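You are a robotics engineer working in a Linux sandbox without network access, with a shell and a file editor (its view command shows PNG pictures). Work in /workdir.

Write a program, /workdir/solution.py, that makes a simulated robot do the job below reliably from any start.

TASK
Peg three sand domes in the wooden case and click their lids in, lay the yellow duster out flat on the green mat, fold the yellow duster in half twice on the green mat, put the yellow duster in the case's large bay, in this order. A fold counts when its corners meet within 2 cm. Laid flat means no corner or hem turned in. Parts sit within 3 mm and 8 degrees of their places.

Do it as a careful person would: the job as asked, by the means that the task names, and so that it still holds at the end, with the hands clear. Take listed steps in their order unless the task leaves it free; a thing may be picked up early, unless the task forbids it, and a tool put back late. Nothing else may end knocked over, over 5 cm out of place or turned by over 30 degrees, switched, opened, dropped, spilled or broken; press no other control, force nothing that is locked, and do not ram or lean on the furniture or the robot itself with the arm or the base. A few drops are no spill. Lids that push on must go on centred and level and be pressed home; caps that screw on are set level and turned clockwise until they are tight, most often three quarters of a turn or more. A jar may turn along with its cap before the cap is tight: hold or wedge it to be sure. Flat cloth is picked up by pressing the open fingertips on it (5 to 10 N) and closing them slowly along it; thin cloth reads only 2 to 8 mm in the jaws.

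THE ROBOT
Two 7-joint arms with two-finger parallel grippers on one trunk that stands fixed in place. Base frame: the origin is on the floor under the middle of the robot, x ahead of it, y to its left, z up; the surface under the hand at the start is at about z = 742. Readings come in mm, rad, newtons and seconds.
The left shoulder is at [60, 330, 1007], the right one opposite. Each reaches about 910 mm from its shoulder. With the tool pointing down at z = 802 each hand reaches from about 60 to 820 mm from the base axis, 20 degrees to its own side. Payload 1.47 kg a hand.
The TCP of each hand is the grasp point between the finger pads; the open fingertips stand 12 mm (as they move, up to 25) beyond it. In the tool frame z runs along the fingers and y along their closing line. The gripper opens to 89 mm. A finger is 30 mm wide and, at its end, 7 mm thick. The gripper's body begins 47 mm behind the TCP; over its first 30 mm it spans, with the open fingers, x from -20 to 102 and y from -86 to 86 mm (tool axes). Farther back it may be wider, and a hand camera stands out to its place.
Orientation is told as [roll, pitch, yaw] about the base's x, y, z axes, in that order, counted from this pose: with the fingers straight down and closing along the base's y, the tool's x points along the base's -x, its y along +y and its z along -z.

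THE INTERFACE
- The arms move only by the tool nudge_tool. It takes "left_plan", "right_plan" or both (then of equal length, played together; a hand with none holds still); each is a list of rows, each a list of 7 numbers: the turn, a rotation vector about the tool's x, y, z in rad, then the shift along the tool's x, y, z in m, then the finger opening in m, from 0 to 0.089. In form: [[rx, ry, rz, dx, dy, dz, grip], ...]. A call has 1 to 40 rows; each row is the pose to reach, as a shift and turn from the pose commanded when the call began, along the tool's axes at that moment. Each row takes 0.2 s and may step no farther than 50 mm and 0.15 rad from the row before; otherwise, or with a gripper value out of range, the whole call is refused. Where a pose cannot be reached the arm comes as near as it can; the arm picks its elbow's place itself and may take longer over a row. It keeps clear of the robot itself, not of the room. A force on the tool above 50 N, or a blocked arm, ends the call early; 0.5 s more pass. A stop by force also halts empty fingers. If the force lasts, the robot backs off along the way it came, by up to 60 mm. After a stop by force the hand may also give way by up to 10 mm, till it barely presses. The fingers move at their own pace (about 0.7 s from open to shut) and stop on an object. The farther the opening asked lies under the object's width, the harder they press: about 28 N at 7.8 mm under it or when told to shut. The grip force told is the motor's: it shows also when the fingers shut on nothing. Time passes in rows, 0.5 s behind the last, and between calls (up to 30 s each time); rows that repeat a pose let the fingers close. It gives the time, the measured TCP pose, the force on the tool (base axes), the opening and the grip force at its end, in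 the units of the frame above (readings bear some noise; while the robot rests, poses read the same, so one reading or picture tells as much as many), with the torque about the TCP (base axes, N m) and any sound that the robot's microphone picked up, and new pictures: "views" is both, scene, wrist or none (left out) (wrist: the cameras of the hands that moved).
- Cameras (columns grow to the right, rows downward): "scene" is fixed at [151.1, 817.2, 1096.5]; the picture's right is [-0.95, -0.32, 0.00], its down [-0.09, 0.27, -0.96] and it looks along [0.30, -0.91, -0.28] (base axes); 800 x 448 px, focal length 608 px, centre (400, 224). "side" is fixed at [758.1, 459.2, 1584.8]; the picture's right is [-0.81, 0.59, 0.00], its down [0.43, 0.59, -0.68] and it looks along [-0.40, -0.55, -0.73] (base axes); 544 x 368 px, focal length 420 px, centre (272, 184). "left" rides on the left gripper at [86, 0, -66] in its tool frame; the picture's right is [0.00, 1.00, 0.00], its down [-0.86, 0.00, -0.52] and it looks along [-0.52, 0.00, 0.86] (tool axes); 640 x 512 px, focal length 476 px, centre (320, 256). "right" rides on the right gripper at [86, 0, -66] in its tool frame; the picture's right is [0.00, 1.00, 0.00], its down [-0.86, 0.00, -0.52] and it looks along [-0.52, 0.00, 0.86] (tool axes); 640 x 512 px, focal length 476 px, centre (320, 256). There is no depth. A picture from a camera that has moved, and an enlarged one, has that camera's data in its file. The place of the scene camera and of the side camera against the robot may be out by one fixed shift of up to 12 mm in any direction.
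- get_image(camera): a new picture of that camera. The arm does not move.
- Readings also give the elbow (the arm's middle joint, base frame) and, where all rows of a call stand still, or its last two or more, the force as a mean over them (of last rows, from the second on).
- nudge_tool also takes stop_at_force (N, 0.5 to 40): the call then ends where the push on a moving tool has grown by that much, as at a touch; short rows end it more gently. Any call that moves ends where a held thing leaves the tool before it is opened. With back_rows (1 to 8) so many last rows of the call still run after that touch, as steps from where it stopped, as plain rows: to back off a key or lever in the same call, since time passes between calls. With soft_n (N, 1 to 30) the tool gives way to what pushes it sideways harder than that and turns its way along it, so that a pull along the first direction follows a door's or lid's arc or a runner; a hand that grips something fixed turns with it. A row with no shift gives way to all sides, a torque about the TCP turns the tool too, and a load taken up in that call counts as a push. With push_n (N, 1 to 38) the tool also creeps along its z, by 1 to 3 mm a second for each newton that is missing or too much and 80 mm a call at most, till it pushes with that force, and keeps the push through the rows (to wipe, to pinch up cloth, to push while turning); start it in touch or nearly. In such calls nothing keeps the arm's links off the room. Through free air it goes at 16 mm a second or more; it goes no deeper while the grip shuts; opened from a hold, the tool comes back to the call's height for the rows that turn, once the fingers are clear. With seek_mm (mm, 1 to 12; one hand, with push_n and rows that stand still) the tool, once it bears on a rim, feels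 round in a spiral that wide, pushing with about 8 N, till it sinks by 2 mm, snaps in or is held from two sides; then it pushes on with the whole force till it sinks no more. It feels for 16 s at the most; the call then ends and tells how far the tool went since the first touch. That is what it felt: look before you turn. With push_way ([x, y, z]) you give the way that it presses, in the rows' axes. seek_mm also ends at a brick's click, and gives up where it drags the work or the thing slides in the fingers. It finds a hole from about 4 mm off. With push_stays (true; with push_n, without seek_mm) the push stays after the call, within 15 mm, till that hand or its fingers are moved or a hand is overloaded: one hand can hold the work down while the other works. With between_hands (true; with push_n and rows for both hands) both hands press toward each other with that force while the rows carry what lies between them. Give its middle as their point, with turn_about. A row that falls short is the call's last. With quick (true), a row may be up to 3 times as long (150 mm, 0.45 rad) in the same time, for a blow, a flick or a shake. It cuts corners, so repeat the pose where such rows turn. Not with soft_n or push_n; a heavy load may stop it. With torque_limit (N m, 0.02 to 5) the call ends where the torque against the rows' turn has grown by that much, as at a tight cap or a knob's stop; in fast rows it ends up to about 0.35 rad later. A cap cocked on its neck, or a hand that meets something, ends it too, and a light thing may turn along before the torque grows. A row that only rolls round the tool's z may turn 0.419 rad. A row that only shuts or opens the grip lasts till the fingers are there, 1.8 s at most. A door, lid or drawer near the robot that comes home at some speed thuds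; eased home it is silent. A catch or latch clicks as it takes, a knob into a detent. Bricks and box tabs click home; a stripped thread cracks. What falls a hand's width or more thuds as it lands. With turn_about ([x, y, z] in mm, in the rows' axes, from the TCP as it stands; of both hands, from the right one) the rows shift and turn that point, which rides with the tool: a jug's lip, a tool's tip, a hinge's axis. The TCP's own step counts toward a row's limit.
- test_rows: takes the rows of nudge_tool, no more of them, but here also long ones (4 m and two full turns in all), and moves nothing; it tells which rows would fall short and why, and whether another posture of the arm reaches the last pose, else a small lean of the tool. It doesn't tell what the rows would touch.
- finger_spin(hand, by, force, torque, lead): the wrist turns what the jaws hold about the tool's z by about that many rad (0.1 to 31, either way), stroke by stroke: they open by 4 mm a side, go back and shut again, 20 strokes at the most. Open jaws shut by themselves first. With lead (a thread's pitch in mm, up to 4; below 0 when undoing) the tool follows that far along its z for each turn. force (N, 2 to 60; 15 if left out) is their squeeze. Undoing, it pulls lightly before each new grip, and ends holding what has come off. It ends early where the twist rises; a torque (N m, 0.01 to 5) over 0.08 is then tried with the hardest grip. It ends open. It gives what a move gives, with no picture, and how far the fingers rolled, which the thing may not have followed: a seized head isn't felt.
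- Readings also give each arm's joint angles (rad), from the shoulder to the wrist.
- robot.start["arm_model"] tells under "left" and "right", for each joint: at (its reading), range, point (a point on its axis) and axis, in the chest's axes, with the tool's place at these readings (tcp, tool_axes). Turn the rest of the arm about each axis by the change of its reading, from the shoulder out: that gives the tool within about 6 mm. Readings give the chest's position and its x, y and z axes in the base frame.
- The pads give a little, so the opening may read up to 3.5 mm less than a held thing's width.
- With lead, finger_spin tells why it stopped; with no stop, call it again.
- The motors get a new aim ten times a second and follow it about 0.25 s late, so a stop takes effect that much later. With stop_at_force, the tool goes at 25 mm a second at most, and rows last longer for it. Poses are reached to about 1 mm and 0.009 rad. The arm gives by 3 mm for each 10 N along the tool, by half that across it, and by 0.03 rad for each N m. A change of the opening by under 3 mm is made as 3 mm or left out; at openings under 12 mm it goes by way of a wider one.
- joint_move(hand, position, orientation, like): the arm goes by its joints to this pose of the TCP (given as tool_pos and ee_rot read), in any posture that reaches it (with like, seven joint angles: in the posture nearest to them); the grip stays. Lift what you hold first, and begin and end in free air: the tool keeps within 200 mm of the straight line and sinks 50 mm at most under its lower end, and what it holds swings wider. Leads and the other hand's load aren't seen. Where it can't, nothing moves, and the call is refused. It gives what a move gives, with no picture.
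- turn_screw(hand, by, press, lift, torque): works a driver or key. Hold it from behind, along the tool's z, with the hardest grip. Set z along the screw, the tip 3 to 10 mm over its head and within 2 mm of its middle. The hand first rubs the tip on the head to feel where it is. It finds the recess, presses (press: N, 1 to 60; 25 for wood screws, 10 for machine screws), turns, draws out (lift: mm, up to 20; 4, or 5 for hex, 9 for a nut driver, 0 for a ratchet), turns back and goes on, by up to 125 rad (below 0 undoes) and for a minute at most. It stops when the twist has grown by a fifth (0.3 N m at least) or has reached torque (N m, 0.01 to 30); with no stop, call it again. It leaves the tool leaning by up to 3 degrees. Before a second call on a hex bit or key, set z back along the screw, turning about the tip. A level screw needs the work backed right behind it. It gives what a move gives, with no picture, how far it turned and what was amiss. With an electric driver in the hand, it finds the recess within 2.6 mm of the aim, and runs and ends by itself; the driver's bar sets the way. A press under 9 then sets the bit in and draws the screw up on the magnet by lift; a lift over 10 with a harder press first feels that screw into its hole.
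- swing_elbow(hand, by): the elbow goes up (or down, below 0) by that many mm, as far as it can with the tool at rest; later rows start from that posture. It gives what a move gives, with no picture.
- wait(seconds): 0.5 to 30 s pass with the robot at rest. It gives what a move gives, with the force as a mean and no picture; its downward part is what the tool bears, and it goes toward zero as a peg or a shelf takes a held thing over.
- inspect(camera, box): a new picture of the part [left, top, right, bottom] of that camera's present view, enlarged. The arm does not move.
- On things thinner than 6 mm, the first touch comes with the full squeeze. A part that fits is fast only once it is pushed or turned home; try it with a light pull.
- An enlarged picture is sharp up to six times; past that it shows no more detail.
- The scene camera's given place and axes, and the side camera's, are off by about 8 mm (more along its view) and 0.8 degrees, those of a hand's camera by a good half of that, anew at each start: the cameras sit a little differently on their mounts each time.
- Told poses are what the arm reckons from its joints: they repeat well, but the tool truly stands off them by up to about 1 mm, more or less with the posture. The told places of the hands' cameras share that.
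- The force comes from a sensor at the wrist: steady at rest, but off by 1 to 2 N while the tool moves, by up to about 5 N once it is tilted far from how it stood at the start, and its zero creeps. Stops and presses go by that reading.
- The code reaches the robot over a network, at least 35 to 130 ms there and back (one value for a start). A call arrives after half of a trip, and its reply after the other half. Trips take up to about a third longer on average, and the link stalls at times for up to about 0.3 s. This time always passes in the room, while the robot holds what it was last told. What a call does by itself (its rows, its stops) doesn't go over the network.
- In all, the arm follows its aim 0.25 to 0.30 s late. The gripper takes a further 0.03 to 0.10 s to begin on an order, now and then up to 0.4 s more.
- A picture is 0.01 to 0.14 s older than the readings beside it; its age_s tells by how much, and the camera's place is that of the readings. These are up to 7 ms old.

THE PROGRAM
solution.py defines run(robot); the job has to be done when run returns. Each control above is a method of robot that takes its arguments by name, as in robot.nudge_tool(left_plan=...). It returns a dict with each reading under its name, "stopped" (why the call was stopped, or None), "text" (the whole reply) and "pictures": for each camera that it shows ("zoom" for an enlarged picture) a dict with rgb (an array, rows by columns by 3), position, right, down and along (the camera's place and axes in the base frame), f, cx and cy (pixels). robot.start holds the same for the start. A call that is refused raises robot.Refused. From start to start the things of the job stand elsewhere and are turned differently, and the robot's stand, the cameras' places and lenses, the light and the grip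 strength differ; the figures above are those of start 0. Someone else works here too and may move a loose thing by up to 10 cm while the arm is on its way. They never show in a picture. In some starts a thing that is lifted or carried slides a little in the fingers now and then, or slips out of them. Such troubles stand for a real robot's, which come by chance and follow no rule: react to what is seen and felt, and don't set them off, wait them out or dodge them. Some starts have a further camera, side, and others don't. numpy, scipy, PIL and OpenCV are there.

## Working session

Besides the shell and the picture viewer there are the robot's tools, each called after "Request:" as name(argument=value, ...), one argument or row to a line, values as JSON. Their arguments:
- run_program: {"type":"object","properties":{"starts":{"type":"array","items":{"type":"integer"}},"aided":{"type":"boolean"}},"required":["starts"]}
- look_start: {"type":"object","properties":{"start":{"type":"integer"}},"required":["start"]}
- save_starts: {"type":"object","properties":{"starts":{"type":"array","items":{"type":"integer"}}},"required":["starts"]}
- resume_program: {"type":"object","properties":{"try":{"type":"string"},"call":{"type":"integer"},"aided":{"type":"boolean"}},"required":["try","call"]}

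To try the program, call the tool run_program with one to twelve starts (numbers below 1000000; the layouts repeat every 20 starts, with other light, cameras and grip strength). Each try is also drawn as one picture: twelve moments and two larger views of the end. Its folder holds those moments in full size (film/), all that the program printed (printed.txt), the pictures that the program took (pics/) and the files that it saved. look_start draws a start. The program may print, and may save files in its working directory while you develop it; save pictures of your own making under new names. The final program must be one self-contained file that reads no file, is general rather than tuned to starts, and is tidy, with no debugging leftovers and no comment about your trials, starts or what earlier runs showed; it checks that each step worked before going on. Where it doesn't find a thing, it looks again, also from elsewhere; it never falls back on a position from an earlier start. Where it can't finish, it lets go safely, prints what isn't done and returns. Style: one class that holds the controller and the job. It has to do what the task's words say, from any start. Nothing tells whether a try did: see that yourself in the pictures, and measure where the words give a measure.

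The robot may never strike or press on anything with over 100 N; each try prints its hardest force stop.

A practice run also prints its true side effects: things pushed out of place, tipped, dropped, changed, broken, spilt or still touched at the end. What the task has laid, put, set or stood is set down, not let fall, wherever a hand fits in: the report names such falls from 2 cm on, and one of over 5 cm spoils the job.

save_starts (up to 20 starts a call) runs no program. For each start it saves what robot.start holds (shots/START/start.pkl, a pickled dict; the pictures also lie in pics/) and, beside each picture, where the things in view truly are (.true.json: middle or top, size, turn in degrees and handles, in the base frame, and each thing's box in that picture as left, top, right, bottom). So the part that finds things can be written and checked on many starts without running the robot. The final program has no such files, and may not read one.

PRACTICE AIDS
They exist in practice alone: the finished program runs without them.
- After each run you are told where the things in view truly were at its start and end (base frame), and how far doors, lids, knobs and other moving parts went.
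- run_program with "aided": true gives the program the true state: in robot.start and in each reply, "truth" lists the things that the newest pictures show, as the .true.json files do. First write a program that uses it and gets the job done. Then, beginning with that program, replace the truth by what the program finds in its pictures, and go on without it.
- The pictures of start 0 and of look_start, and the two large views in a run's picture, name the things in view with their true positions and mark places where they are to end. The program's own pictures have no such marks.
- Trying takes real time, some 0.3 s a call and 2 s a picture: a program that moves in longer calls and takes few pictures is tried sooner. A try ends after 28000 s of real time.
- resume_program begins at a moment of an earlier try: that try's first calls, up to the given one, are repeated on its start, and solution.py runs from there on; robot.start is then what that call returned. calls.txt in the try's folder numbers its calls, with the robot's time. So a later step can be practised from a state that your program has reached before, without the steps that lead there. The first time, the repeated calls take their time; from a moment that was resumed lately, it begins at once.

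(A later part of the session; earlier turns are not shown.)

```bash
cd /workdir; cat src/e_cloth.py
```

```text
    # ------------------------------------------------------------------ the duster: looking and pinching

    def rest_pose(self, hand):
        side = 1 if hand == 'left' else -1
        place = np.array([480.0, self.case[1] + 290 if side > 0 else max(self.wall + 230, self.case[1] - 400), 1040.0])
        return place, np.array([self.easy_yaw(hand, place), 0, 0]), 89

    def find_duster(self, name='top'):
        """Looks down on the mat beside the case, and again from elsewhere until the whole duster shows."""
        over = np.array([self.near_x + 180, self.case[1] - 305])
        for attempt in range(5):
            pose = self.view_pose('right', at(over, TABLE), 560, -1.5 * np.pi)
            self.travel({'left': self.rest_pose('left'), 'right': (*pose, 89)}, 860)
            for h in HANDS:
                self.tidy_arm(h)
            self.open_wide('right')
            shape = self.duster_shape(self.picture('right', name))
            self.cloth_truth()  #dbg
            if shape is not None and shape.cut is None:
                return shape
            self.log('look again', None if shape is None else shape.cut)  #dbg
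            aim = shape.cut if shape is not None else self.case[:2] + [100 * attempt - 100, -100]
            over = over + unit(aim - over) * 90
        raise Trouble('the duster is not to be seen whole')

    @staticmethod
    def spot(xy, ridge, inward, opening=40, play=0.0, lean=0.0, cant=0.0, least=1.8, anchored=False, spread=False):
        """A place to pinch: the way its ridge will run (give or take play), the way into the cloth, the hand's lean
        along the ridge and into the cloth, and the least thickness to expect. Anchored, the inner finger stays put;
        with spread the ridge is smoothed out afterwards."""
        return SimpleNamespace(xy=xy, ridge=ridge, inward=inward, opening=opening, play=play, lean=lean, cant=cant,
                               least=least, anchored=anchored, spread=spread, shut=xy + anchored * inward * opening / 2)

    def pinch_poses(self, hand, spot):
        """The ways in which a hand can stand on a spot with its fingers' faces along the spot's ridge."""
        found = []
        easy = self.easy_yaw(hand, spot.xy)
        tips = UP * tip_length(spot.opening)
        fingers = tips + [[x, s * (spot.opening / 2 + y), z] for x in (-16, 16) for s in (-1, 1) for y, z in ((8, 0), (20, -25))]
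        for half_turn, off in itertools.product((0, 1, -1), (0, 0.25, -0.25, 0.5, -0.5, 0.8, -0.8, 1.2, -1.2, 1.57)):
            if abs(off) <= spot.play:
                yaw = easy + wrap(spot.ridge - easy, np.pi) + half_turn * np.pi + off
                cant = spot.cant * spot.inward
                pose = self.best_pose(hand, at(spot.xy, TABLE), yaw, cant + spot.lean * heading(spot.ridge + off),
                                      cant + np.outer(np.arange(-12, 16) * -0.05, heading(yaw)))
                pose.cost = 2 * pose.cost + abs(off) + 0.15 * abs(yaw - easy)
                axes = axes_of(pose.attitude)
                pose.place = pose.place + axes @ (FINGERTIP - tips)
                outer = pose.place + fingers @ axes.T
                if pose.lack < 6 and (self.ground(outer[:, :2], 6) <= np.maximum(outer[:, 2], TABLE)).all():
                    found.append(pose)
        return sorted(found, key=lambda pose: pose.cost)[:5]

    def hover(self, openings, ways, clear=45):
        """Brings the hands over the first poses of their ways, ready to follow them."""
        self.travel({h: (*self.free_pose(h, way[0].place + UP * clear, way[0].attitude), openings[h]) for h, way in ways.items()}, 850)
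        for h, way in ways.items():
            self.mind_elbow(h, [(pose.place, pose.attitude) for pose in way] + [(way[-1].place + UP * 60, way[-1].attitude)])

    def gather(self, poses, openings, drifts):
        """Presses the open fingertips down at these poses, shuts them slowly and lifts them a little. Meanwhile each
        hand moves by its drift times the way of a finger."""
        hands = list(poses)
        self.play({h: [(pose.place + UP * 25, pose.attitude, openings[h]), (pose.place + UP * 5, None, None)]
                   for h, pose in poses.items()}, step=25)
        self.shift(hands, 0, push_n=8, hold=3)
        self.say('press', hands)  #dbg
        steps = int(max(openings[h] for h in hands) // 9)
        self.play({h: [(self.place[h] + drifts[h] * (openings[h] - w) / 2, None, w)
                       for w in np.linspace(openings[h], 12, steps)[1:]] for h in hands}, hold=1, push_n=8)
        stalled = hands
        for rise, drift in ((self.mode['rise'], 5), (3, 0), (3, 0)):
            self.play({h: [(self.place[h] + UP * rise + drifts[h] * drift, None, 7), (None, None, None), (None, None, 0)] for h in stalled})
            self.say('shut', stalled)  #dbg
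            stalled = [h for h in stalled if self.read(h, 'finger_force') < 14 and self.read(h, 'width') > 5]
            if not stalled:
                break
        self.lift(hands, 25)
        self.say('lifted', hands)  #dbg

    def pinch(self, spots, ways, clear=45, tries=3):
        """Pinches up a ridge of cloth at each spot; a hand that misses tries again, wider and farther in."""
        hands = list(spots)
        self.hover({h: spots[h].opening for h in hands}, ways, clear)
        for h, spot in spots.items():
            spot.outer = -np.sign(axes_of(ways[h][0].attitude)[:2, 1] @ spot.inward)
        for attempt in range(tries):
            self.gather({h: SimpleNamespace(place=ways[h][0].place + at(spots[h].inward * 4 * attempt, 0), attitude=ways[h][0].attitude)
                         for h in hands}, {h: min(spots[h].opening + 8 * attempt, 88) for h in hands},
                        {h: -self.outward(h, spots[h]) * spots[h].anchored for h in hands})
            hands = [h for h in hands if self.read(h, 'width') < 1.8]
            if not hands:
                return
            self.log('MISS', hands)  #dbg
            thin = {h: spots[h] for h in hands if self.holds(h)}
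            if thin:
                self.shift(thin, -UP * 24, step=13)
                self.spread(thin)
        raise Trouble('a pinch missed')

    def outward(self, hand, spot):
        return axes_of(self.attitude[hand])[:, 1] * spot.outer

    def lift(self, hands, by):
        """Raises the hands, also where something slips from them on the way."""
        try:
            self.shift(hands, UP * by, step=15)
        except Trouble as trouble:
            if 'left the tool' not in str(trouble):
                raise

    def holds(self, hand):
        return self.grip[hand] < 5 and self.read(hand, 'width') > 0.6

    def spread(self, spots):
        """Undoes pinches: the fingers press and open, the outer one alone where the spot is to be spread outward."""
        self.shift(spots, 0, push_n=4, hold=3)
        self.play({h: [(self.place[h] + self.outward(h, spot) * spot.spread * w / 2, None, w)
                       for w in np.linspace(14, min(spot.opening + 8, 89), 4)] for h, spot in spots.items()}, hold=1, push_n=4)

    def release(self, spots, onward):
        """Lets go of cloth that lies: ridges are spread out, or else tipped over in the way of the drag."""
        spread = {h: spot for h, spot in spots.items() if spot.spread}
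        rest = {h: spot for h, spot in spots.items() if not spot.spread}
        self.play({h: [(self.place[h] - UP * 10 - self.outward(h, spot) * self.mode['tuck'] * spot.spread, None, None)]
                   for h, spot in spots.items()}, step=7)
        if spread:
            self.spread(spread)
        if rest:
            self.play({h: [(None, None, 20), (self.place[h] + UP * 6, None, None),
                           (self.place[h] + at(onward * spot.opening * 0.55, 9), None, None)] for h, spot in rest.items()}, step=14)
        if self.mode['film']: self.true_corners('open'); [self.zoom(h, self.fingertip(h), 50, 'open') for h in spots]  #dbg
        self.lift(list(spots), 45)

    def let_go(self):
        """Lays whatever cloth the hands still hold on the middle of the mat, opens them and lifts them clear."""
        holding = [h for h in HANDS if self.holds(h)]
        if len(holding) == 1 and self.fingertip(holding[0])[2] > TABLE + 120:
            other = HANDS[holding[0] == 'left']
            self.travel({other: self.rest_pose(other)}, 860)
            above = at([self.near_x + 170, self.left_y - 130], self.fingertip(holding[0])[2])
            pose = self.best_pose(holding[0], above, self.attitude[holding[0]][0])
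            self.play({holding[0]: [(pose.place, pose.attitude, None)]}, step=35)
        for h in holding:
            tip = self.fingertip(h)
            pose = self.best_pose(h, at(tip, self.ground(tip[:2], 25) + 25), self.attitude[h][0])
            self.play({h: [(pose.place, pose.attitude, None)]}, step=35)
        for h in holding:
            self.shift([h], 0, grip=30, hold=1)
            self.lift([h], 45)

    # ------------------------------------------------------------------ the duster: laying

    def lay_by_one(self, spot):
        """Hangs the duster from one spot and drags it out on the mat, so that a corner trails on the left.
        Gives the place where the hand let go, or None if the spot is out of reach."""
        start, end = np.array([self.near_x + 50, self.left_y - 15]), np.array([self.near_x + 290, self.left_y - 360])
        best = None
        for pose in self.pinch_poses('right', spot):
            yaw = pose.attitude[0]
            turn = np.clip(self.easy_yaw('right', end) - yaw, -1, 1)
            way = [self.best_pose('right', tip, yaw + turn * s) for s, tip in
                   ((0.2, at(spot.xy, TABLE + 230)), (1, at(start, TABLE + 455)),
                    (1, at((start + end) / 2, TABLE + 230)), (1, at(end, TABLE + 18)))]
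            cost = pose.cost + sum(p.cost for p in way) / 4
            if max(p.lack for p in way) < 15 and (best is None or cost < best[0]):
                best = cost, pose, way
        if best is None:
            return None
        _, pose, way = best
        self.pinch({'right': spot}, {'right': [pose] + way}, clear=90)
        self.play({'right': [(p.place, p.attitude, None) for p in way[:2]]}, hold=2)
        self.play({'right': [(p.place, p.attitude, None) for p in way[2:]]}, step=38)
        self.say('laid', ['right'])  #dbg
        self.release({'right': spot}, unit(end - start))
        return end

    @staticmethod
    def lay(middle, angle, drag, length, longest=0.0, from_left=False, floor=TABLE, lean=0.0, clear=0.0):
        """Where a two-handed lay ends, the way it is dragged, and the length that hangs below the hands."""
        return SimpleNamespace(middle=np.asarray(middle, float), angle=angle, drag=np.asarray(drag, float), length=length,
                               longest=longest, from_left=from_left, floor=floor, lean=lean, clear=clear)

    @staticmethod
    def stations(held, lay, span):
        """The stations from the pinch up to where the cloth hangs, and from there down to where it lies."""
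        middle, angle = (held['left'] + held['right']) / 2, bearing(held['left'] - held['right'])
        turn = wrap(lay.angle - angle)
        end = lay.middle - heading(lay.angle) * (span / 2 if lay.from_left else 0)
        hang = end - lay.drag * (lay.length + (10 if lay.clear else 30))
        top = lay.floor + lay.length + 22 + lay.clear
        up = [(middle + (hang - middle) * onward ** 2, angle + turn * onward, TABLE + 25 + (top - TABLE - 25) * rise, turn * onward)
              for onward, rise in (((0, 0.6), (0.2, 1), (0.7, 1), (1, 1)) if lay.clear else ((0.25, 0.34), (0.5, 0.68), (0.75, 1), (1, 1)))]
        down = [(hang + (end - hang) * s, angle + turn, lay.floor + height, turn) for s, height in
                ((0, lay.length + 22), (0.33, lay.length * 0.7), (0.66, lay.length * 0.36), (0.9, 28), (1, 13))]
        return up, down

    def pair_way(self, yaws, stations, span, lean):
        """Both hands' poses at stations (middle, direction from right to left, height, turn from the pinch)."""
        way = {}
        for h, sign in zip(HANDS, (1, -1)):
            if h in yaws:
                way[h] = [self.best_pose(h, at(middle + sign * heading(angle) * span / 2, z), yaws[h] + turn,
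                                         -sign * lean * heading(angle)) for middle, angle, z, turn in stations]
        return way

    def plan_pair(self, spots, lay=None):
        """Chooses how two hands stand on their spots so that both can follow the whole lay; None if they cannot."""
        held = {h: spots[h].shut for h in HANDS}
        near = norm(held['left'] - held['right'])
        choices = {}
        for h in HANDS:
            choices[h] = []
            for pose in self.pinch_poses(h, spots[h]):
                way = [pose]
                for part, span in enumerate((near, max(near, lay.longest - 8)) if lay else ()):
                    way += self.pair_way({h: pose.attitude[0]}, self.stations(held, lay, span)[part], span, lay.lean)[h]
                if max(p.lack for p in way) < 15:
                    choices[h].append((pose.cost + np.mean([p.cost for p in way]), way))
        best = None
        for (left_cost, left), (right_cost, right) in itertools.product(*choices.values()):
            gap = min(self.arms_gap(a, b) for a, b in zip(left, right))
            cost = left_cost + right_cost + max(20 - gap, 0) / 20
            if gap > -10 and (best is None or cost < best.cost):
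                best = SimpleNamespace(cost=cost, gap=gap, spots=spots, lay=lay, ways={'left': left, 'right': right})
        return best

    def lay_by_two(self, plan, slack=1.0):
        """Pinches, hangs the duster taut between the hands and drags it down onto its place."""
        spots, lay = plan.spots, plan.lay
        self.log('plan cost %.2f gap %.0f' % (plan.cost, plan.gap))  #dbg
        self.pinch(spots, plan.ways)
        yaws = {h: plan.ways[h][0].attitude[0] for h in HANDS}
        held = {h: self.fingertip(h)[:2] for h in HANDS}
        span = norm(held['left'] - held['right']) - slack

        def follow(stations, **options):
            way = self.pair_way(yaws, stations, span, lay.lean)
            self.play({h: [(p.place, p.attitude, None) for p in way[h]] for h in HANDS}, **options)
            if not all(self.holds(h) for h in HANDS):
                raise Trouble('the duster slipped')

        up = self.stations(held, lay, max(span, lay.longest - 40))[0]
        follow(up, step=40, hold=1)
        self.say('up', HANDS)  #dbg
        if lay.longest > span:
            slack, span = span, lay.longest
            follow(up[-1:], stop_at_force=2.5)
            self.say('taut from %.0f to %.0f' % (slack, norm(self.fingertip('left') - self.fingertip('right'))), HANDS)  #dbg
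            span = max(slack, norm(self.fingertip('left') - self.fingertip('right')) - 8)
        down = self.stations(held, lay, span)[1]
        follow(down[:1], hold=2)
        if self.mode['film']: self.picture('left', 'hang'); self.picture('right', 'hang'); self.cloth_truth()  #dbg
        follow(down[1:], step=32)
        self.say('laid', HANDS)  #dbg
        self.release(spots, lay.drag)

    def both_ways(self, a, b):
        """Two places as (left hand's, right hand's), the likelier order first."""
        middle = (a.point + b.point) / 2
        across = perp(sum(unit(middle - self.shoulder[h][:2]) for h in HANDS))
        return [(a, b), (b, a)][::1 if (a.point - b.point) @ across > 0 else -1]

    # ------------------------------------------------------------------ the duster: unfolding

    def tip_near(self, shape, index):
        """The outline's tip at this index, or a blunt one made there."""
        point = shape.line[index]
        near = [t for t in shape.tips if norm(t.point - point) < 22]
        if not near:
            near = [SimpleNamespace(index=index, point=point, real=0.0, blunt=10.0, inward=unit(shape.centre - point))]
            shape.tips += near
        return min(near, key=lambda t: norm(t.point - point))

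    def plan_ends(self, shape, head):
        """A lay by the corner that trailed behind one hand and by the duster's other end."""
        first = self.tip_near(shape, np.argmax(norm(shape.line - head)))
        last = self.tip_near(shape, np.argmax(norm(shape.line - first.point)))
        for left, right in self.both_ways(first, last):
            across = unit(left.point - right.point)
            spots = {h: self.spot(t.point + unit(t.inward + s * across) * 28, bearing(across), s * across, play=1.57)
                     for h, t, s in (('left', left, -1), ('right', right, 1))}
            plan = self.plan_pair(spots, self.lay([self.near_x + 25, self.left_y - 20], np.pi / 2, [-1, 0], 0.92 * SIDE,
                                                  1.35 * SIDE, from_left=True))
            if plan:
                plan.likely = [(np.array([1, 0]), 1.0)] + [
                    (unit([-0.3, s]), 0.8 if t is first else 0.35) for t, s in ((left, 1), (right, -1))]
                return plan
        return None

    def plan_hem(self, shape, likely):
        """A lay by two neighbouring corners. The outline's tips may be where a fold meets a hem; likely tells in
        which ways the last lay has put true corners outermost, and how surely."""
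        openness = np.clip((shape.area / DUSTER.prod() - 0.5) / 0.3, 0.25, 0.8)
        known = [(self.tip_near(shape, np.argmax(shape.line @ way)), value) for way, value in likely]
        for tip in shape.tips:
            tip.trust = max([openness * tip.real] + [value + 0.3 * tip.real for t, value in known if t is tip])
        found = []
        for a, b in itertools.permutations(shape.tips, 2):
            between = np.roll(shape.line, -a.index, 0)[:(b.index - a.index) % len(shape.line)]
            chord = norm(b.point - a.point)
            if 0.6 * SIDE < chord < 1.12 * SIDE and 2 * len(between) < 1.4 * chord:
                bow = abs(cross(between - a.point, unit(b.point - a.point))).max()
                found.append((a.trust + b.trust - bow / 80 - max(abs(chord - 0.97 * SIDE) - 20, 0) / 100, a, b))
        for score, a, b in sorted(found, key=lambda f: -f[0]):
            self.log('hem', np.round(a.point), np.round(b.point), round(score, 2), round(a.real, 1), round(b.real, 1))  #dbg
            inward = perp(unit(b.point - a.point))
            plans = [self.plan_drag(left, right, inward) for left, right in self.both_ways(a, b) if score > 0.7]
            if any(plans):
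                return min(filter(None, plans), key=lambda plan: plan.cost + 0.5 * plan.lay.drag[0])
        return None

    def plan_drag(self, left, right, inward):
        """A lay with the hem ahead and the same face up: turned over, the duster would keep its hem folded back."""
        across = unit(left.point - right.point)
        onward = np.sign(cross(across, inward))
        spots = {'left': self.corner_spot(left, -across, inward), 'right': self.corner_spot(right, across, inward)}
        x = self.near_x + 15 if onward < 0 else max(self.near_x - 25, self.mat[0] + 20) + SIDE + 15
        plan = self.plan_pair(spots, self.lay([x, self.left_y - SIDE / 2 - 8], np.pi / 2, [onward, 0], SIDE - 15, SIDE - 20))
        if plan:
            plan.likely = [(unit([-onward, s]), 0.7) for s in (0.8, -0.8)] + [
                (unit([onward, s]), min(0.4, 0.4 * tip.trust)) for tip, s in ((left, 1), (right, -1))]
        return plan

    def corner_spot(self, tip, along, inward):
        kind, w = self.mode['ridge'], self.mode['opening']
        if tip.real > 0.5 and kind == 'across':
            return self.spot(tip.corner + along * (10 + w / 2) + inward * 15, bearing(inward), along, w, play=0.5, anchored=True, spread=True)
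        if tip.real > 0.5 and kind == 'along':
            return self.spot(tip.corner + along * 17 + inward * (10 + w / 2), bearing(along), inward, w, play=0.5, spread=True)
        if tip.real > 0.5:
            into = unit(along + inward)
            return self.spot(tip.corner + into * (17 + w / 2), bearing(perp(into)), into, w, play=0.8, anchored=True, spread=True)
        into = unit(2 * tip.inward + inward + along)
        return self.spot(tip.point + into * 32, bearing(perp(into)), into, play=1.2, anchored=True, spread=True)

    def single_spots(self, shape):
        """Spots to hang the duster from: the outline's far tips, then any part of its rim."""
        for tip in sorted(shape.tips, key=lambda t: -norm(t.point - shape.centre) * self.random.uniform(0.6, 1)):
            yield self.spot(tip.point + tip.inward * 26, bearing(tip.inward), tip.inward, play=1.57)
        for point in sorted(shape.line[::15], key=lambda p: norm(p - [450, self.left_y - 150])):
            inward = unit(shape.centre - point)
            yield self.spot(point + inward * 26, bearing(inward), inward, play=1.57)

    def pull_hem(self, square, way):
        """Presses two fingertips on the corners of the hem that faces this way, and draws them outward and apart."""
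        k = int(np.argmax((square.corners + np.roll(square.corners, -1, 0)) @ way))
        corners = np.roll(square.corners, -k, 0)
        inward = perp(unit(corners[1] - corners[0]))
        ends = [SimpleNamespace(point=p, blunt=b) for p, b in zip(corners[:2], np.roll(square.blunt, -k))]
        left, right = self.both_ways(*ends)[0]
        across = unit(left.point - right.point)
        spots = {h: self.spot(end.point + unit(inward - s * across) * (17 + end.blunt), bearing(inward), inward, 0, play=0.8)
                 for h, end, s in (('left', left, 1), ('right', right, -1))}
        plan = self.plan_pair(spots)
        if plan is None:
            return False
        room = corners[:2, 0].min() - self.near_x + 5 if way[0] < 0 else self.near_x + 410 - corners[:2, 0].max()
        onward = -inward * np.clip(room, 0, 75)
        apart = across * (max(square.sides[k - 2] - square.sides[k], 0) + left.blunt + right.blunt + 8) / 2
        for h, s in zip(HANDS, (1, -1)):
            attitude = plan.ways[h][0].attitude
            plan.ways[h].append(self.best_pose(h, at(spots[h].xy + onward + s * apart, TABLE), attitude[0], attitude[1:],
                                               np.outer(np.arange(-15, 16) * 0.05, heading(attitude[0]))))
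        self.hover(dict.fromkeys(HANDS, 0), plan.ways)
        self.play({h: [(start.place + UP * 5, start.attitude, None)] for h, (start, _) in plan.ways.items()}, step=22)
        self.shift(HANDS, 0, push_n=4, hold=3)
        self.say('press', HANDS)  #dbg
        self.play({h: [(self.place[h] + end.place - start.place, end.attitude, None)] for h, (start, end) in plan.ways.items()},
                  step=12, hold=1, push_n=4)
        self.say('pulled', HANDS)  #dbg
        self.lift(HANDS, 45)
        return True

    @staticmethod
    def flaw(square):
        """By how many mm the outline falls short of that of a flat rectangle."""
        if square is None:
            return np.inf
        return max(square.wavy, square.blunt.max() - 2, abs(square.sides[:2] - square.sides[2:]).max() / 2, square.skew / 5,
                   DUSTER.sum() + 4 - square.sides.sum() / 2)

    def flatten(self):
        """Works the duster open by turns of hanging and dragging it, then smooths it; gives its outline."""
        head, likely, pulls, tries = None, [], [1, -1], 0
        for _ in range(self.mode['rounds']):
            try:
                shape = self.find_duster()
                square = self.square_of(shape)
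                flaw = self.flaw(square)
                self.log('ROUND after %.0f' % flaw, 'area', round(shape.area), square and ('sides', np.round(square.sides).tolist(), 'wavy', round(square.wavy), 'blunt', np.round(square.blunt).tolist(), 'skew', round(square.skew)))  #dbg
                if flaw < 7:
                    return square
                if pulls and flaw < (15 if pulls[0] < 0 else 55) + 10 and self.pull_hem(square, np.array([pulls.pop(0), 0])):
                    self.log('DO pull')  #dbg
                    continue
                tries = 0 if shape.area > 0.7 * DUSTER.prod() else tries
                if head is not None:
                    plan, slack = self.plan_ends(shape, head), 25
                else:
                    plan, slack = self.plan_hem(shape, likely) if tries < 3 else None, 4
                self.log('DO', 'one' if plan is None else 'hem%+d' % plan.lay.drag[0] if head is None else 'ends')  #dbg
                head, likely, pulls = None, [], []
                if plan:
                    tries += 1
                    self.lay_by_two(plan, slack)
                    likely, pulls = plan.likely, [1, -1] if plan.lay.drag[0] < 0 else []
                else:
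                    tries = 0
                    head = next((end for end in map(self.lay_by_one, self.single_spots(shape)) if end is not None), None)
            except Trouble as trouble:
                self.log('TROUBLE', trouble)  #dbg
                self.let_go()
        return None
```

```bash
cd /workdir; cat src/e_fold.py; cat src/z_debug.py src/x_scoop.py src/x_run.py tools/build.sh tools/mockfold.py
```

```text
    # ------------------------------------------------------------------ the duster: folding and stowing

    @staticmethod
    def corner_of(outline, guess, onward, outward, within=(55, 55)):
        """The corner of an outline near guess that points these two ways; None if it has none there."""
        points = (outline - guess) @ np.stack([onward, outward], 1)
        points = points[(abs(points) < within).all(1)]
        if len(points) < 15:
            return None
        back = points[points.sum(1).argmax()] - points
        edges = [points[(back[:, 1 - k] > 2) & (back[:, 1 - k] < 32) & (back[:, k] < 9), k] for k in (0, 1)]
        return guess + np.percentile(edges[0], 80) * onward + np.percentile(edges[1], 80) * outward if min(map(len, edges)) > 3 else None

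    def outline_seen(self, hand, name=None):
        """Where a hand's camera sees the duster border on the mat, taking it to lie flat."""
        pic = self.picture(hand, name)
        mask = self.duster_mask(pic)
        if mask is None:
            return np.zeros((0, 2))
        red, _, _ = self.tints(pic)
        beside_mat = cv2.dilate(((red < 0.15) & (mask == 0)).astype(np.uint8), np.ones((9, 9), np.uint8))
        pixels = np.concatenate(cv2.findContours(mask, cv2.RETR_EXTERNAL, cv2.CHAIN_APPROX_NONE)[0])[:, 0]
        pixels = pixels[(pixels > 1).all(1) & (pixels < np.array(mask.shape[::-1]) - 2).all(1) & (beside_mat[pixels[:, 1], pixels[:, 0]] > 0)]
        return on_plane(pic, pixels, TABLE + 2)[:, :2]

    def hem_of(self, square, way):
        """The side of the duster that faces this way, with each hand's corner of it."""
        k = int(np.argmax((square.corners + np.roll(square.corners, -1, 0)) @ way))
        ends = np.roll(square.corners, -k, 0)[:2]
        inward = perp(unit(ends[1] - ends[0]))
        hem = SimpleNamespace(inward=inward, across=perp(inward) * np.sign(perp(inward) @ [-1, 1]),
                              length=square.sides[1 - k % 2::2].mean(), corners={})
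        for h, end in zip(HANDS, sorted(ends, key=lambda end: -end @ hem.across)):
            corner = self.corner_of(square.line, end, -inward, SIGN[h] * hem.across)
            hem.corners[h] = end if corner is None else corner
        hem.breadth = norm(hem.corners['left'] - hem.corners['right'])
        return hem

    @staticmethod
    def pose_at(point, attitude, opening=0):
        """The pose, or array of poses, with the fingertips' ends on the camera's side at point, and no part of them lower."""
        axes = axes_of(attitude)
        rise = PAD * np.maximum(axes[..., 2, :1], 0) + opening / 2 * abs(axes[..., 2, 1:2])
        return SimpleNamespace(place=point - axes @ [PAD / 2, 0, tip_length(opening)] + UP * rise, attitude=attitude)

    def facing(self, hand, place, way):
        """The yaw that has the camera on this side of the hand, or the nearest that the wrist allows."""
        easy = self.easy_yaw(hand, place)
        return easy + np.clip(wrap(bearing(-way) - easy), -2.7, 2.7)

    def astride(self, hand, corner, into, depth):
        """The most upright pose with a fingertip on the mat on either side of a corner, their inner ends lowest."""
        yaw, opening = self.facing(hand, corner, into), 2 * depth + 26
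        attitudes = np.c_[np.full(13, yaw), np.outer(np.linspace(0.08, 0.68, 13), heading(yaw))]
        places = self.pose_at(at(corner + into * depth, TABLE), attitudes, opening).place
        lack = self.misfit(hand, places, attitudes)
        k = np.argmin(lack + np.arange(13))
        self.log('astride', hand, np.round(attitudes[k], 2), round(lack[k]))  #dbg
        if lack[k] > 12:
            raise Trouble('a corner is out of reach')
        return SimpleNamespace(place=places[k], attitude=attitudes[k], opening=opening, drift=at(into, 0) * 0.35)

    def stance(self, corners, inward, way, turn=0.0):
        """How both hands follow a way, given as (how far inward, how high) from two corners, with their cameras inward
        and then turned outward by so much: as upright as they can, clear of each other and the room."""
        across, choices, points = unit(corners['left'] - corners['right']), [], {}
        for h in HANDS:
            points[h] = np.array([at(corners[h] - SIGN[h] * across * self.mode['held'] + inward * u, z) for u, z in way])
            yaw = self.facing(h, points[h][-1], inward * np.cos(turn) + SIGN[h] * across * np.sin(turn))
            attitudes = np.c_[np.full(len(LEANS[::4]), yaw), LEANS[::4]]
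            poses = self.pose_at(np.tile(points[h], (len(attitudes), 1)), np.repeat(attitudes, len(way), 0))
            lack = self.misfit(h, poses.place + UP * 10, poses.attitude).reshape(len(attitudes), -1).max(1)
            balls = self.arm(h, poses.place, poses.attitude).balls.reshape(len(attitudes), len(way), -1, 3)
            cost = (attitudes[:, 1:] ** 2).sum(1) + lack / 15
            best = np.argsort(cost)[:50]
            choices.append((attitudes[best], cost[best], balls[best]))
        (left, left_cost, a), (right, right_cost, b) = choices
        gap = (norm(a[:, None, :, :, None] - b[None, :, :, None]) - RADII[:, None] - RADII).min((2, 3, 4))
        cost = left_cost[:, None] + right_cost + np.maximum(12 - gap, 0) / 20
        i, k = np.unravel_index(cost.argmin(), cost.shape)
        return SimpleNamespace(cost=cost[i, k], gap=gap[i, k], points=points, attitudes={'left': left[i], 'right': right[k]})

    def way_of(self, hand, stance):
        return [self.pose_at(point, stance.attitudes[hand]) for point in stance.points[hand]]

    def carry(self, stance, **options):
        self.log('carry', self.brief(stance))  #dbg
        self.play({h: [(pose.place, pose.attitude, None) for pose in self.way_of(h, stance)] for h in HANDS}, **options)
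        if not all(self.holds(h) for h in HANDS):
            raise Trouble('the duster slipped')

    def take_corners(self, hem, depth, onward):
        """Squeezes all layers of a hem's two corners up between the fingers, one hand after the other."""
        poses = {h: self.astride(h, hem.corners[h], unit(hem.inward - SIGN[h] * hem.across), depth) for h in HANDS}
        lifted = self.stance(hem.corners, hem.inward, [(self.mode['held'], TABLE + 22)])
        self.log('lifted', self.brief(lifted))  #dbg
        ready = {h: self.way_of(h, lifted)[0] for h in HANDS}
        later = {h: [pose for stance in onward for pose in self.way_of(h, stance)] for h in HANDS}
        aside = SimpleNamespace(place=ready['right'].place - at(hem.across * 50, 0), attitude=ready['right'].attitude)
        if self.mode['film']: self.true_corners('before')  #dbg
        self.hover({h: poses[h].opening for h in HANDS}, {'left': [poses['left'], ready['left']] + later['left'],
                                                          'right': [aside, poses['right']] + later['right']}, 35)
        for h, pose in poses.items():
            self.play({h: [(pose.place + UP * 35, pose.attitude, None)]})
            self.gather({h: pose}, {h: pose.opening}, {h: pose.drift})
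            self.play({h: [(ready[h].place, ready[h].attitude, None)]})
            if self.mode['film']: self.true_corners('pinched'); self.zoom(h, self.fingertip(h), 50, 'pinched')  #dbg
            if not self.holds(h):
                raise Trouble('a corner was missed')

    def set_free(self, opening):
        """Opens both hands where they are, and lifts them."""
        self.say('end', HANDS)  #dbg
        if self.mode['film']: self.true_corners('end'); [self.zoom(h, self.fingertip(h), 50, 'end') for h in HANDS]  #dbg
        self.play({h: [(self.place[h] + UP * opening / 2 * abs(axes_of(self.attitude[h])[2, 1]), None, opening)] for h in HANDS}, hold=3)
        if self.mode['film']: self.true_corners('open'); [self.zoom(h, self.fingertip(h), 50, 'open') for h in HANDS]  #dbg
        self.lift(HANDS, 45)

    def fold(self, square, way, limit):
        """Lifts the hem that faces this way over onto the opposite one, aiming at the corners that the hands see there.
        The duster is first drawn that way where the crease would lie short of the limit."""
        hem, held = self.hem_of(square, way), self.mode['held']
        half, arm = hem.length / 2, hem.length / 2 - held
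        drawn = max(limit - (np.mean(list(hem.corners.values()), 0) + hem.inward * half) @ way, 0)
        goal = {h: corner - hem.inward * drawn for h, corner in self.hem_of(square, -way).corners.items()}
        rise = [(-half - 55, TABLE + arm + 5)] if drawn else [(-half - 0.75 * arm, TABLE + 0.5 * arm), (-half - 0.4 * arm, TABLE + 0.8 * arm)]
        legs = [(rise, 0), ([(-half + 0.1 * arm, TABLE + 0.9 * arm)], 0), ([(-half + 0.5 * arm, TABLE + 0.72 * arm), (-held - 35, TABLE + 68)], 0.5),
                ([(-held - 10, TABLE + 38)], np.pi / 4), ([(-held, TABLE + 10)], np.pi / 4)]
        self.take_corners(hem, self.mode['depth'], [self.stance(goal, hem.inward, *leg) for leg in legs])
        for k, leg in enumerate(legs):
            if k > 2:
                seen = {h: self.corner_of(self.outline_seen(h, 'corner'), goal[h], hem.inward, SIGN[h] * hem.across, (40, 35)) for h in HANDS}
                self.log('corners', {h: np.round(goal[h]).tolist() for h in HANDS}, {h: None if seen[h] is None else np.round(seen[h]).tolist() for h in HANDS})  #dbg
                goal = {h: goal[h] if seen[h] is None else seen[h] for h in HANDS}
            self.carry(self.stance(goal, hem.inward, *leg), step=25 if k < 3 else 14, hold=int(k > 1))
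            if self.mode['film'] and k < 4: self.true_corners('leg'); self.peek(at(sum(goal.values()) / 2 - hem.inward * 100, TABLE + 50), 160, 'leg')  #dbg
        self.set_free(40)

    def stow(self, square):
        """Hangs the folded duster by the ends of its last crease and lays it in the bay from the far wall on."""
        inward = heading(self.case[2])
        hem, held = self.hem_of(square, -inward), self.mode['held']
        goal = {h: placed([BAY_OFFSET - hem.length / 2, SIGN[h] * hem.breadth / 2], self.case) for h in HANDS}
        hang = CASE_FLOOR + hem.length - held
        legs = [self.stance(hem.corners, hem.inward, [(40, TABLE + 70), (90, hang - 15), (120, hang + 45)])] + [
            self.stance(goal, inward, way) for way in ([(hem.length - 20, hang + 50)], [(hem.length + 5, hang + 20), (hem.length - 30, hang - 10)],
                                                       [(held + 45, hang - 65), (held + 6, CASE_FLOOR + 30), (held, CASE_FLOOR + 12)])]
        self.take_corners(hem, self.mode['depth4'], legs)
        for leg, step in zip(legs, (25, 25, 15, 15)):
            self.carry(leg, step=step, hold=2)
            if self.mode['film']: self.true_corners('leg'); self.peek(self.fingertip('left') - UP * 40, 130, 'leg')  #dbg
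        self.set_free(34)
    def log(self, *a, **k):
        print('%6.1f' % self.reply["t"], *a, flush=True, **k)
    def notes(self):
        return [l[:100] for l in self.reply['text'].split('\n') if not l.startswith(('hardest', 'left_', 'right_', 'chest', 't:', 'truth', 'stops so', 'hardest', 'left joints', 'right joints', 'stopped in'))]
    def say(self, tag, hands):
        self.log(tag, ' | '.join('%s %s o%s F%s w%s ff%s' % (h[0], self.read(h, 'tool_pos').tolist(), np.round(self.attitude[h], 2).tolist(), self.read(h, 'wrist_force').tolist(), self.read(h, 'width'), self.read(h, 'finger_force')) for h in hands), *self.notes())
    def watch(self):
        r = self.reply
        with open('track.txt', 'a') as f:
            f.write(json.dumps({k: (np.asarray(v).tolist() if k != 'text' else [l for l in v.split('\n') if not l.startswith(('left_', 'right_', 'chest', 't:', 'truth'))]) for k, v in r.items() if k not in ('pictures', 'truth')}) + '\n')
        if r['stopped'] and 'as much as was asked' not in r['stopped']: self.log('STOPPED', r['stopped'], self.notes())
    def keep(self, pic, name):
        self.shots += 1
        name = 'p%02d_%s' % (self.shots, name)
        Image.fromarray(np.asarray(pic['rgb'])).save(name + '.png')
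        d = {k: np.asarray(v).tolist() for k, v in pic.items() if k not in ('rgb', 'soft')}; d['truth'] = self.truth; d['t'] = self.reply['t']
        if name.endswith('_right'): self.log('PIC', name)
        json.dump(d, open(name + '.json', 'w'))
    def thing(self, name):
        found = [t for t in self.truth or [] if t['name'] == name]
        return found[0] if found else None
    def cloth_truth(self):
        d = self.thing('yellow duster')
        if d:
            c = np.array(d['own_corners'])
            self.log('  TRUE corners', np.round(c).astype(int).tolist(), 'open', d['lies_open'], 'top', d['top_z'], 'dist', [int(norm(c[i] - c[j])) for i, j in ((0, 1), (1, 2), (2, 3), (3, 0), (0, 2), (1, 3))])


    def tell(self, tag, part):
        near = [t for t in self.truth or [] if t['name'].endswith(part.solid.kind)]
        t = min(near, key=lambda t: norm(t['centre'] - part.centre)) if near else None
        self.log(tag, part.solid.kind, np.round(part.centre, 1), 'tilt %.1f az %.2f match %.2f score %.0f' % (np.degrees(part.tilt), bearing(part.axis), part.match, part.score), 'true %s %s' % (t['centre'], t['tilt']) if t and tag[:3] in ('top', 'bot') else '')

    def show(self, name):
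        shape = self.find_duster(name); q = self.square_of(shape)
        self.log('SHAPE', name, 'area', round(shape.area), q and ('sides', np.round(q.sides).tolist(), 'wavy', round(q.wavy), 'blunt', np.round(q.blunt).tolist(), 'skew', round(q.skew)))
        return q

    def setup(self, name):
        s = self.STATES[name]
        self.mounts = dict(zip(HANDS, np.array(s['cal']).reshape(2, 6)))
        self.mat, self.near_x, self.case = np.array(s['mat']), s['near'], np.array(s['case'])
        self.wall, self.left_y = self.mat[1] - 30, self.case[1] - 170

    def peek(self, aim, half, name, camera='scene'):
        if not hasattr(self, 'fixed'):
            self.fixed = {k: np.array(v) for k, v in self.robot.get_image(camera=camera)['pictures'][camera].items() if k in ('position', 'right', 'down', 'along', 'f', 'cx', 'cy')}
        c = project(self.fixed, aim); size = np.array([1.5, 1]) * half * self.fixed['f'] / norm(aim - self.fixed['position'])
        c = np.clip(c, size, np.array([800, 448]) - size)
        told = self.robot.inspect(camera=camera, box=[int(v) for v in (*(c - size), *(c + size))])['pictures']['zoom']
        self.shots += 1
        Image.fromarray(np.asarray(told['rgb'])).save('p%02d_%s.png' % (self.shots, name))

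    def true_corners(self, tag, name=None):
        self.picture('right', name)
        if name: self.picture('left', name)
        c = np.array(self.thing('yellow duster')['own_corners'])
        self.log('  TRUE', tag, np.round(c - UP * TABLE).astype(int).tolist())
        return c

    def gaps(self, tag):
        d = self.thing('yellow duster')
        if d:
            c = np.array(d['own_corners']); dist = norm(c[:, None] - c)
            self.log('GAPS', tag, np.round(c - [*c[:, :2].mean(0), TABLE]).astype(int).tolist(), 'near', np.round(np.sort(dist, 1)[:, 1]).tolist(), 'max %.0f' % dist.max())

    def fold_test(self, square, stage=0):
        if stage < 1:
            self.fold(square, np.array([0, 1.0]), self.left_y + 5)
            square = self.show('fold1'); self.gaps('fold1')
        if stage < 2:
            self.fold(square, np.array([-1.0, 0]), -1e4)
            square = self.show('fold2'); self.gaps('fold2')
            self.zoom('right', at(square.centre, TABLE), 110, 'zoom2')
        self.stow(square)
        self.travel({'left': (*self.view_pose('left', at(self.case[:2] + [37, 0], TABLE), 400, -1.5 * np.pi), 89), 'right': self.rest_pose('right')}, 860)
        self.picture('left', 'bay'); self.gaps('bay')

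    def brief(self, s):
        return s and 'cost %.2f gap %.0f %s' % (s.cost, s.gap, [np.round(a, 2).tolist() for a in s.attitudes.values()])

    MODE = dict(film=True, tuck=5, rise=3, depth=20, depth4=23, held=22)

    def test(self):
        self.setup('021_start33')
        self.mode = dict(self.MODE)
        self.picture('left')
        self.fold_test(self.show('flat'), 0)


def run(robot):
    import traceback, io, contextlib
    if 'arm_model' not in robot.start:
        print('no model', list(robot.start)); robot.start['arm_model'] = Job.MODEL
    job = Job(robot)
    with open('log.txt', 'w') as f, contextlib.redirect_stdout(f):
        try:
            job.test()
        except Exception:
            print(traceback.format_exc())
    print('real %.0f' % (time.time() - job.t0))
#!/bin/bash
# build.sh experiment-file
cd /workdir/src; cat a_head.py a_solid.py b_job.py b_motion.py c_vision.py c_fit.py $(ls d_*.py 2>/dev/null) $(ls e_*.py) z_debug.py y_state.py $1 x_run.py > ../solution.py; python3 -c "import ast;ast.parse(open('/workdir/solution.py').read())"
import sys; sys.path[:0]=['/workdir','/workdir/tools']
from mock import *
import os; os.chdir('/workdir/tmp')
for k in map(int,sys.argv[1:]):
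    m=Mock(k); j=Job(m); m.job=j; j.say=lambda *a:None; j.keep=lambda *a:None; j.cloth_truth=lambda:None; j.gaps=lambda *a:None; j.zoom=lambda *a:None
    j.log=lambda *a,**k:(print(*a,**k) if a[0] in ('astride','lifted','carry','elbow','MISS') else None)
    c=j.thing('wooden case')['centre']; x0=max(c[0]-166,330+0.5*max(0,c[1]-70)); yl=c[1]-170; o=np.array([x0,yl])
    j.case=np.r_[c[:2],0.]; j.mat=j.case[:2]-[191,660]; j.wall=j.mat[1]-30; j.near_x=x0; j.left_y=yl
    j.mode=dict(j.MODE,film=False); j.outline_seen=lambda *a:np.zeros((0,2))
    print('=====',k,c); j.posture('left',*j.rest_pose('left')[:2]); j.posture('right',*j.rest_pose('right')[:2]); t=time.time()
    dx=float(os.environ.get('DX',35))
    j.corner_of=lambda o,g,*a:g; j.lower_hem=lambda hem,o,i:(o,i)
    m.polys=[rect(o+[dx+156,-173],0,312,330),rect(o+[dx+156,-75],0,312,165),rect(o+[dx+232,-75],0,160,165)]
    j.fold_test(j.show('flat'))
    print('cpu',time.time()-t,'margin',m.marg)
```

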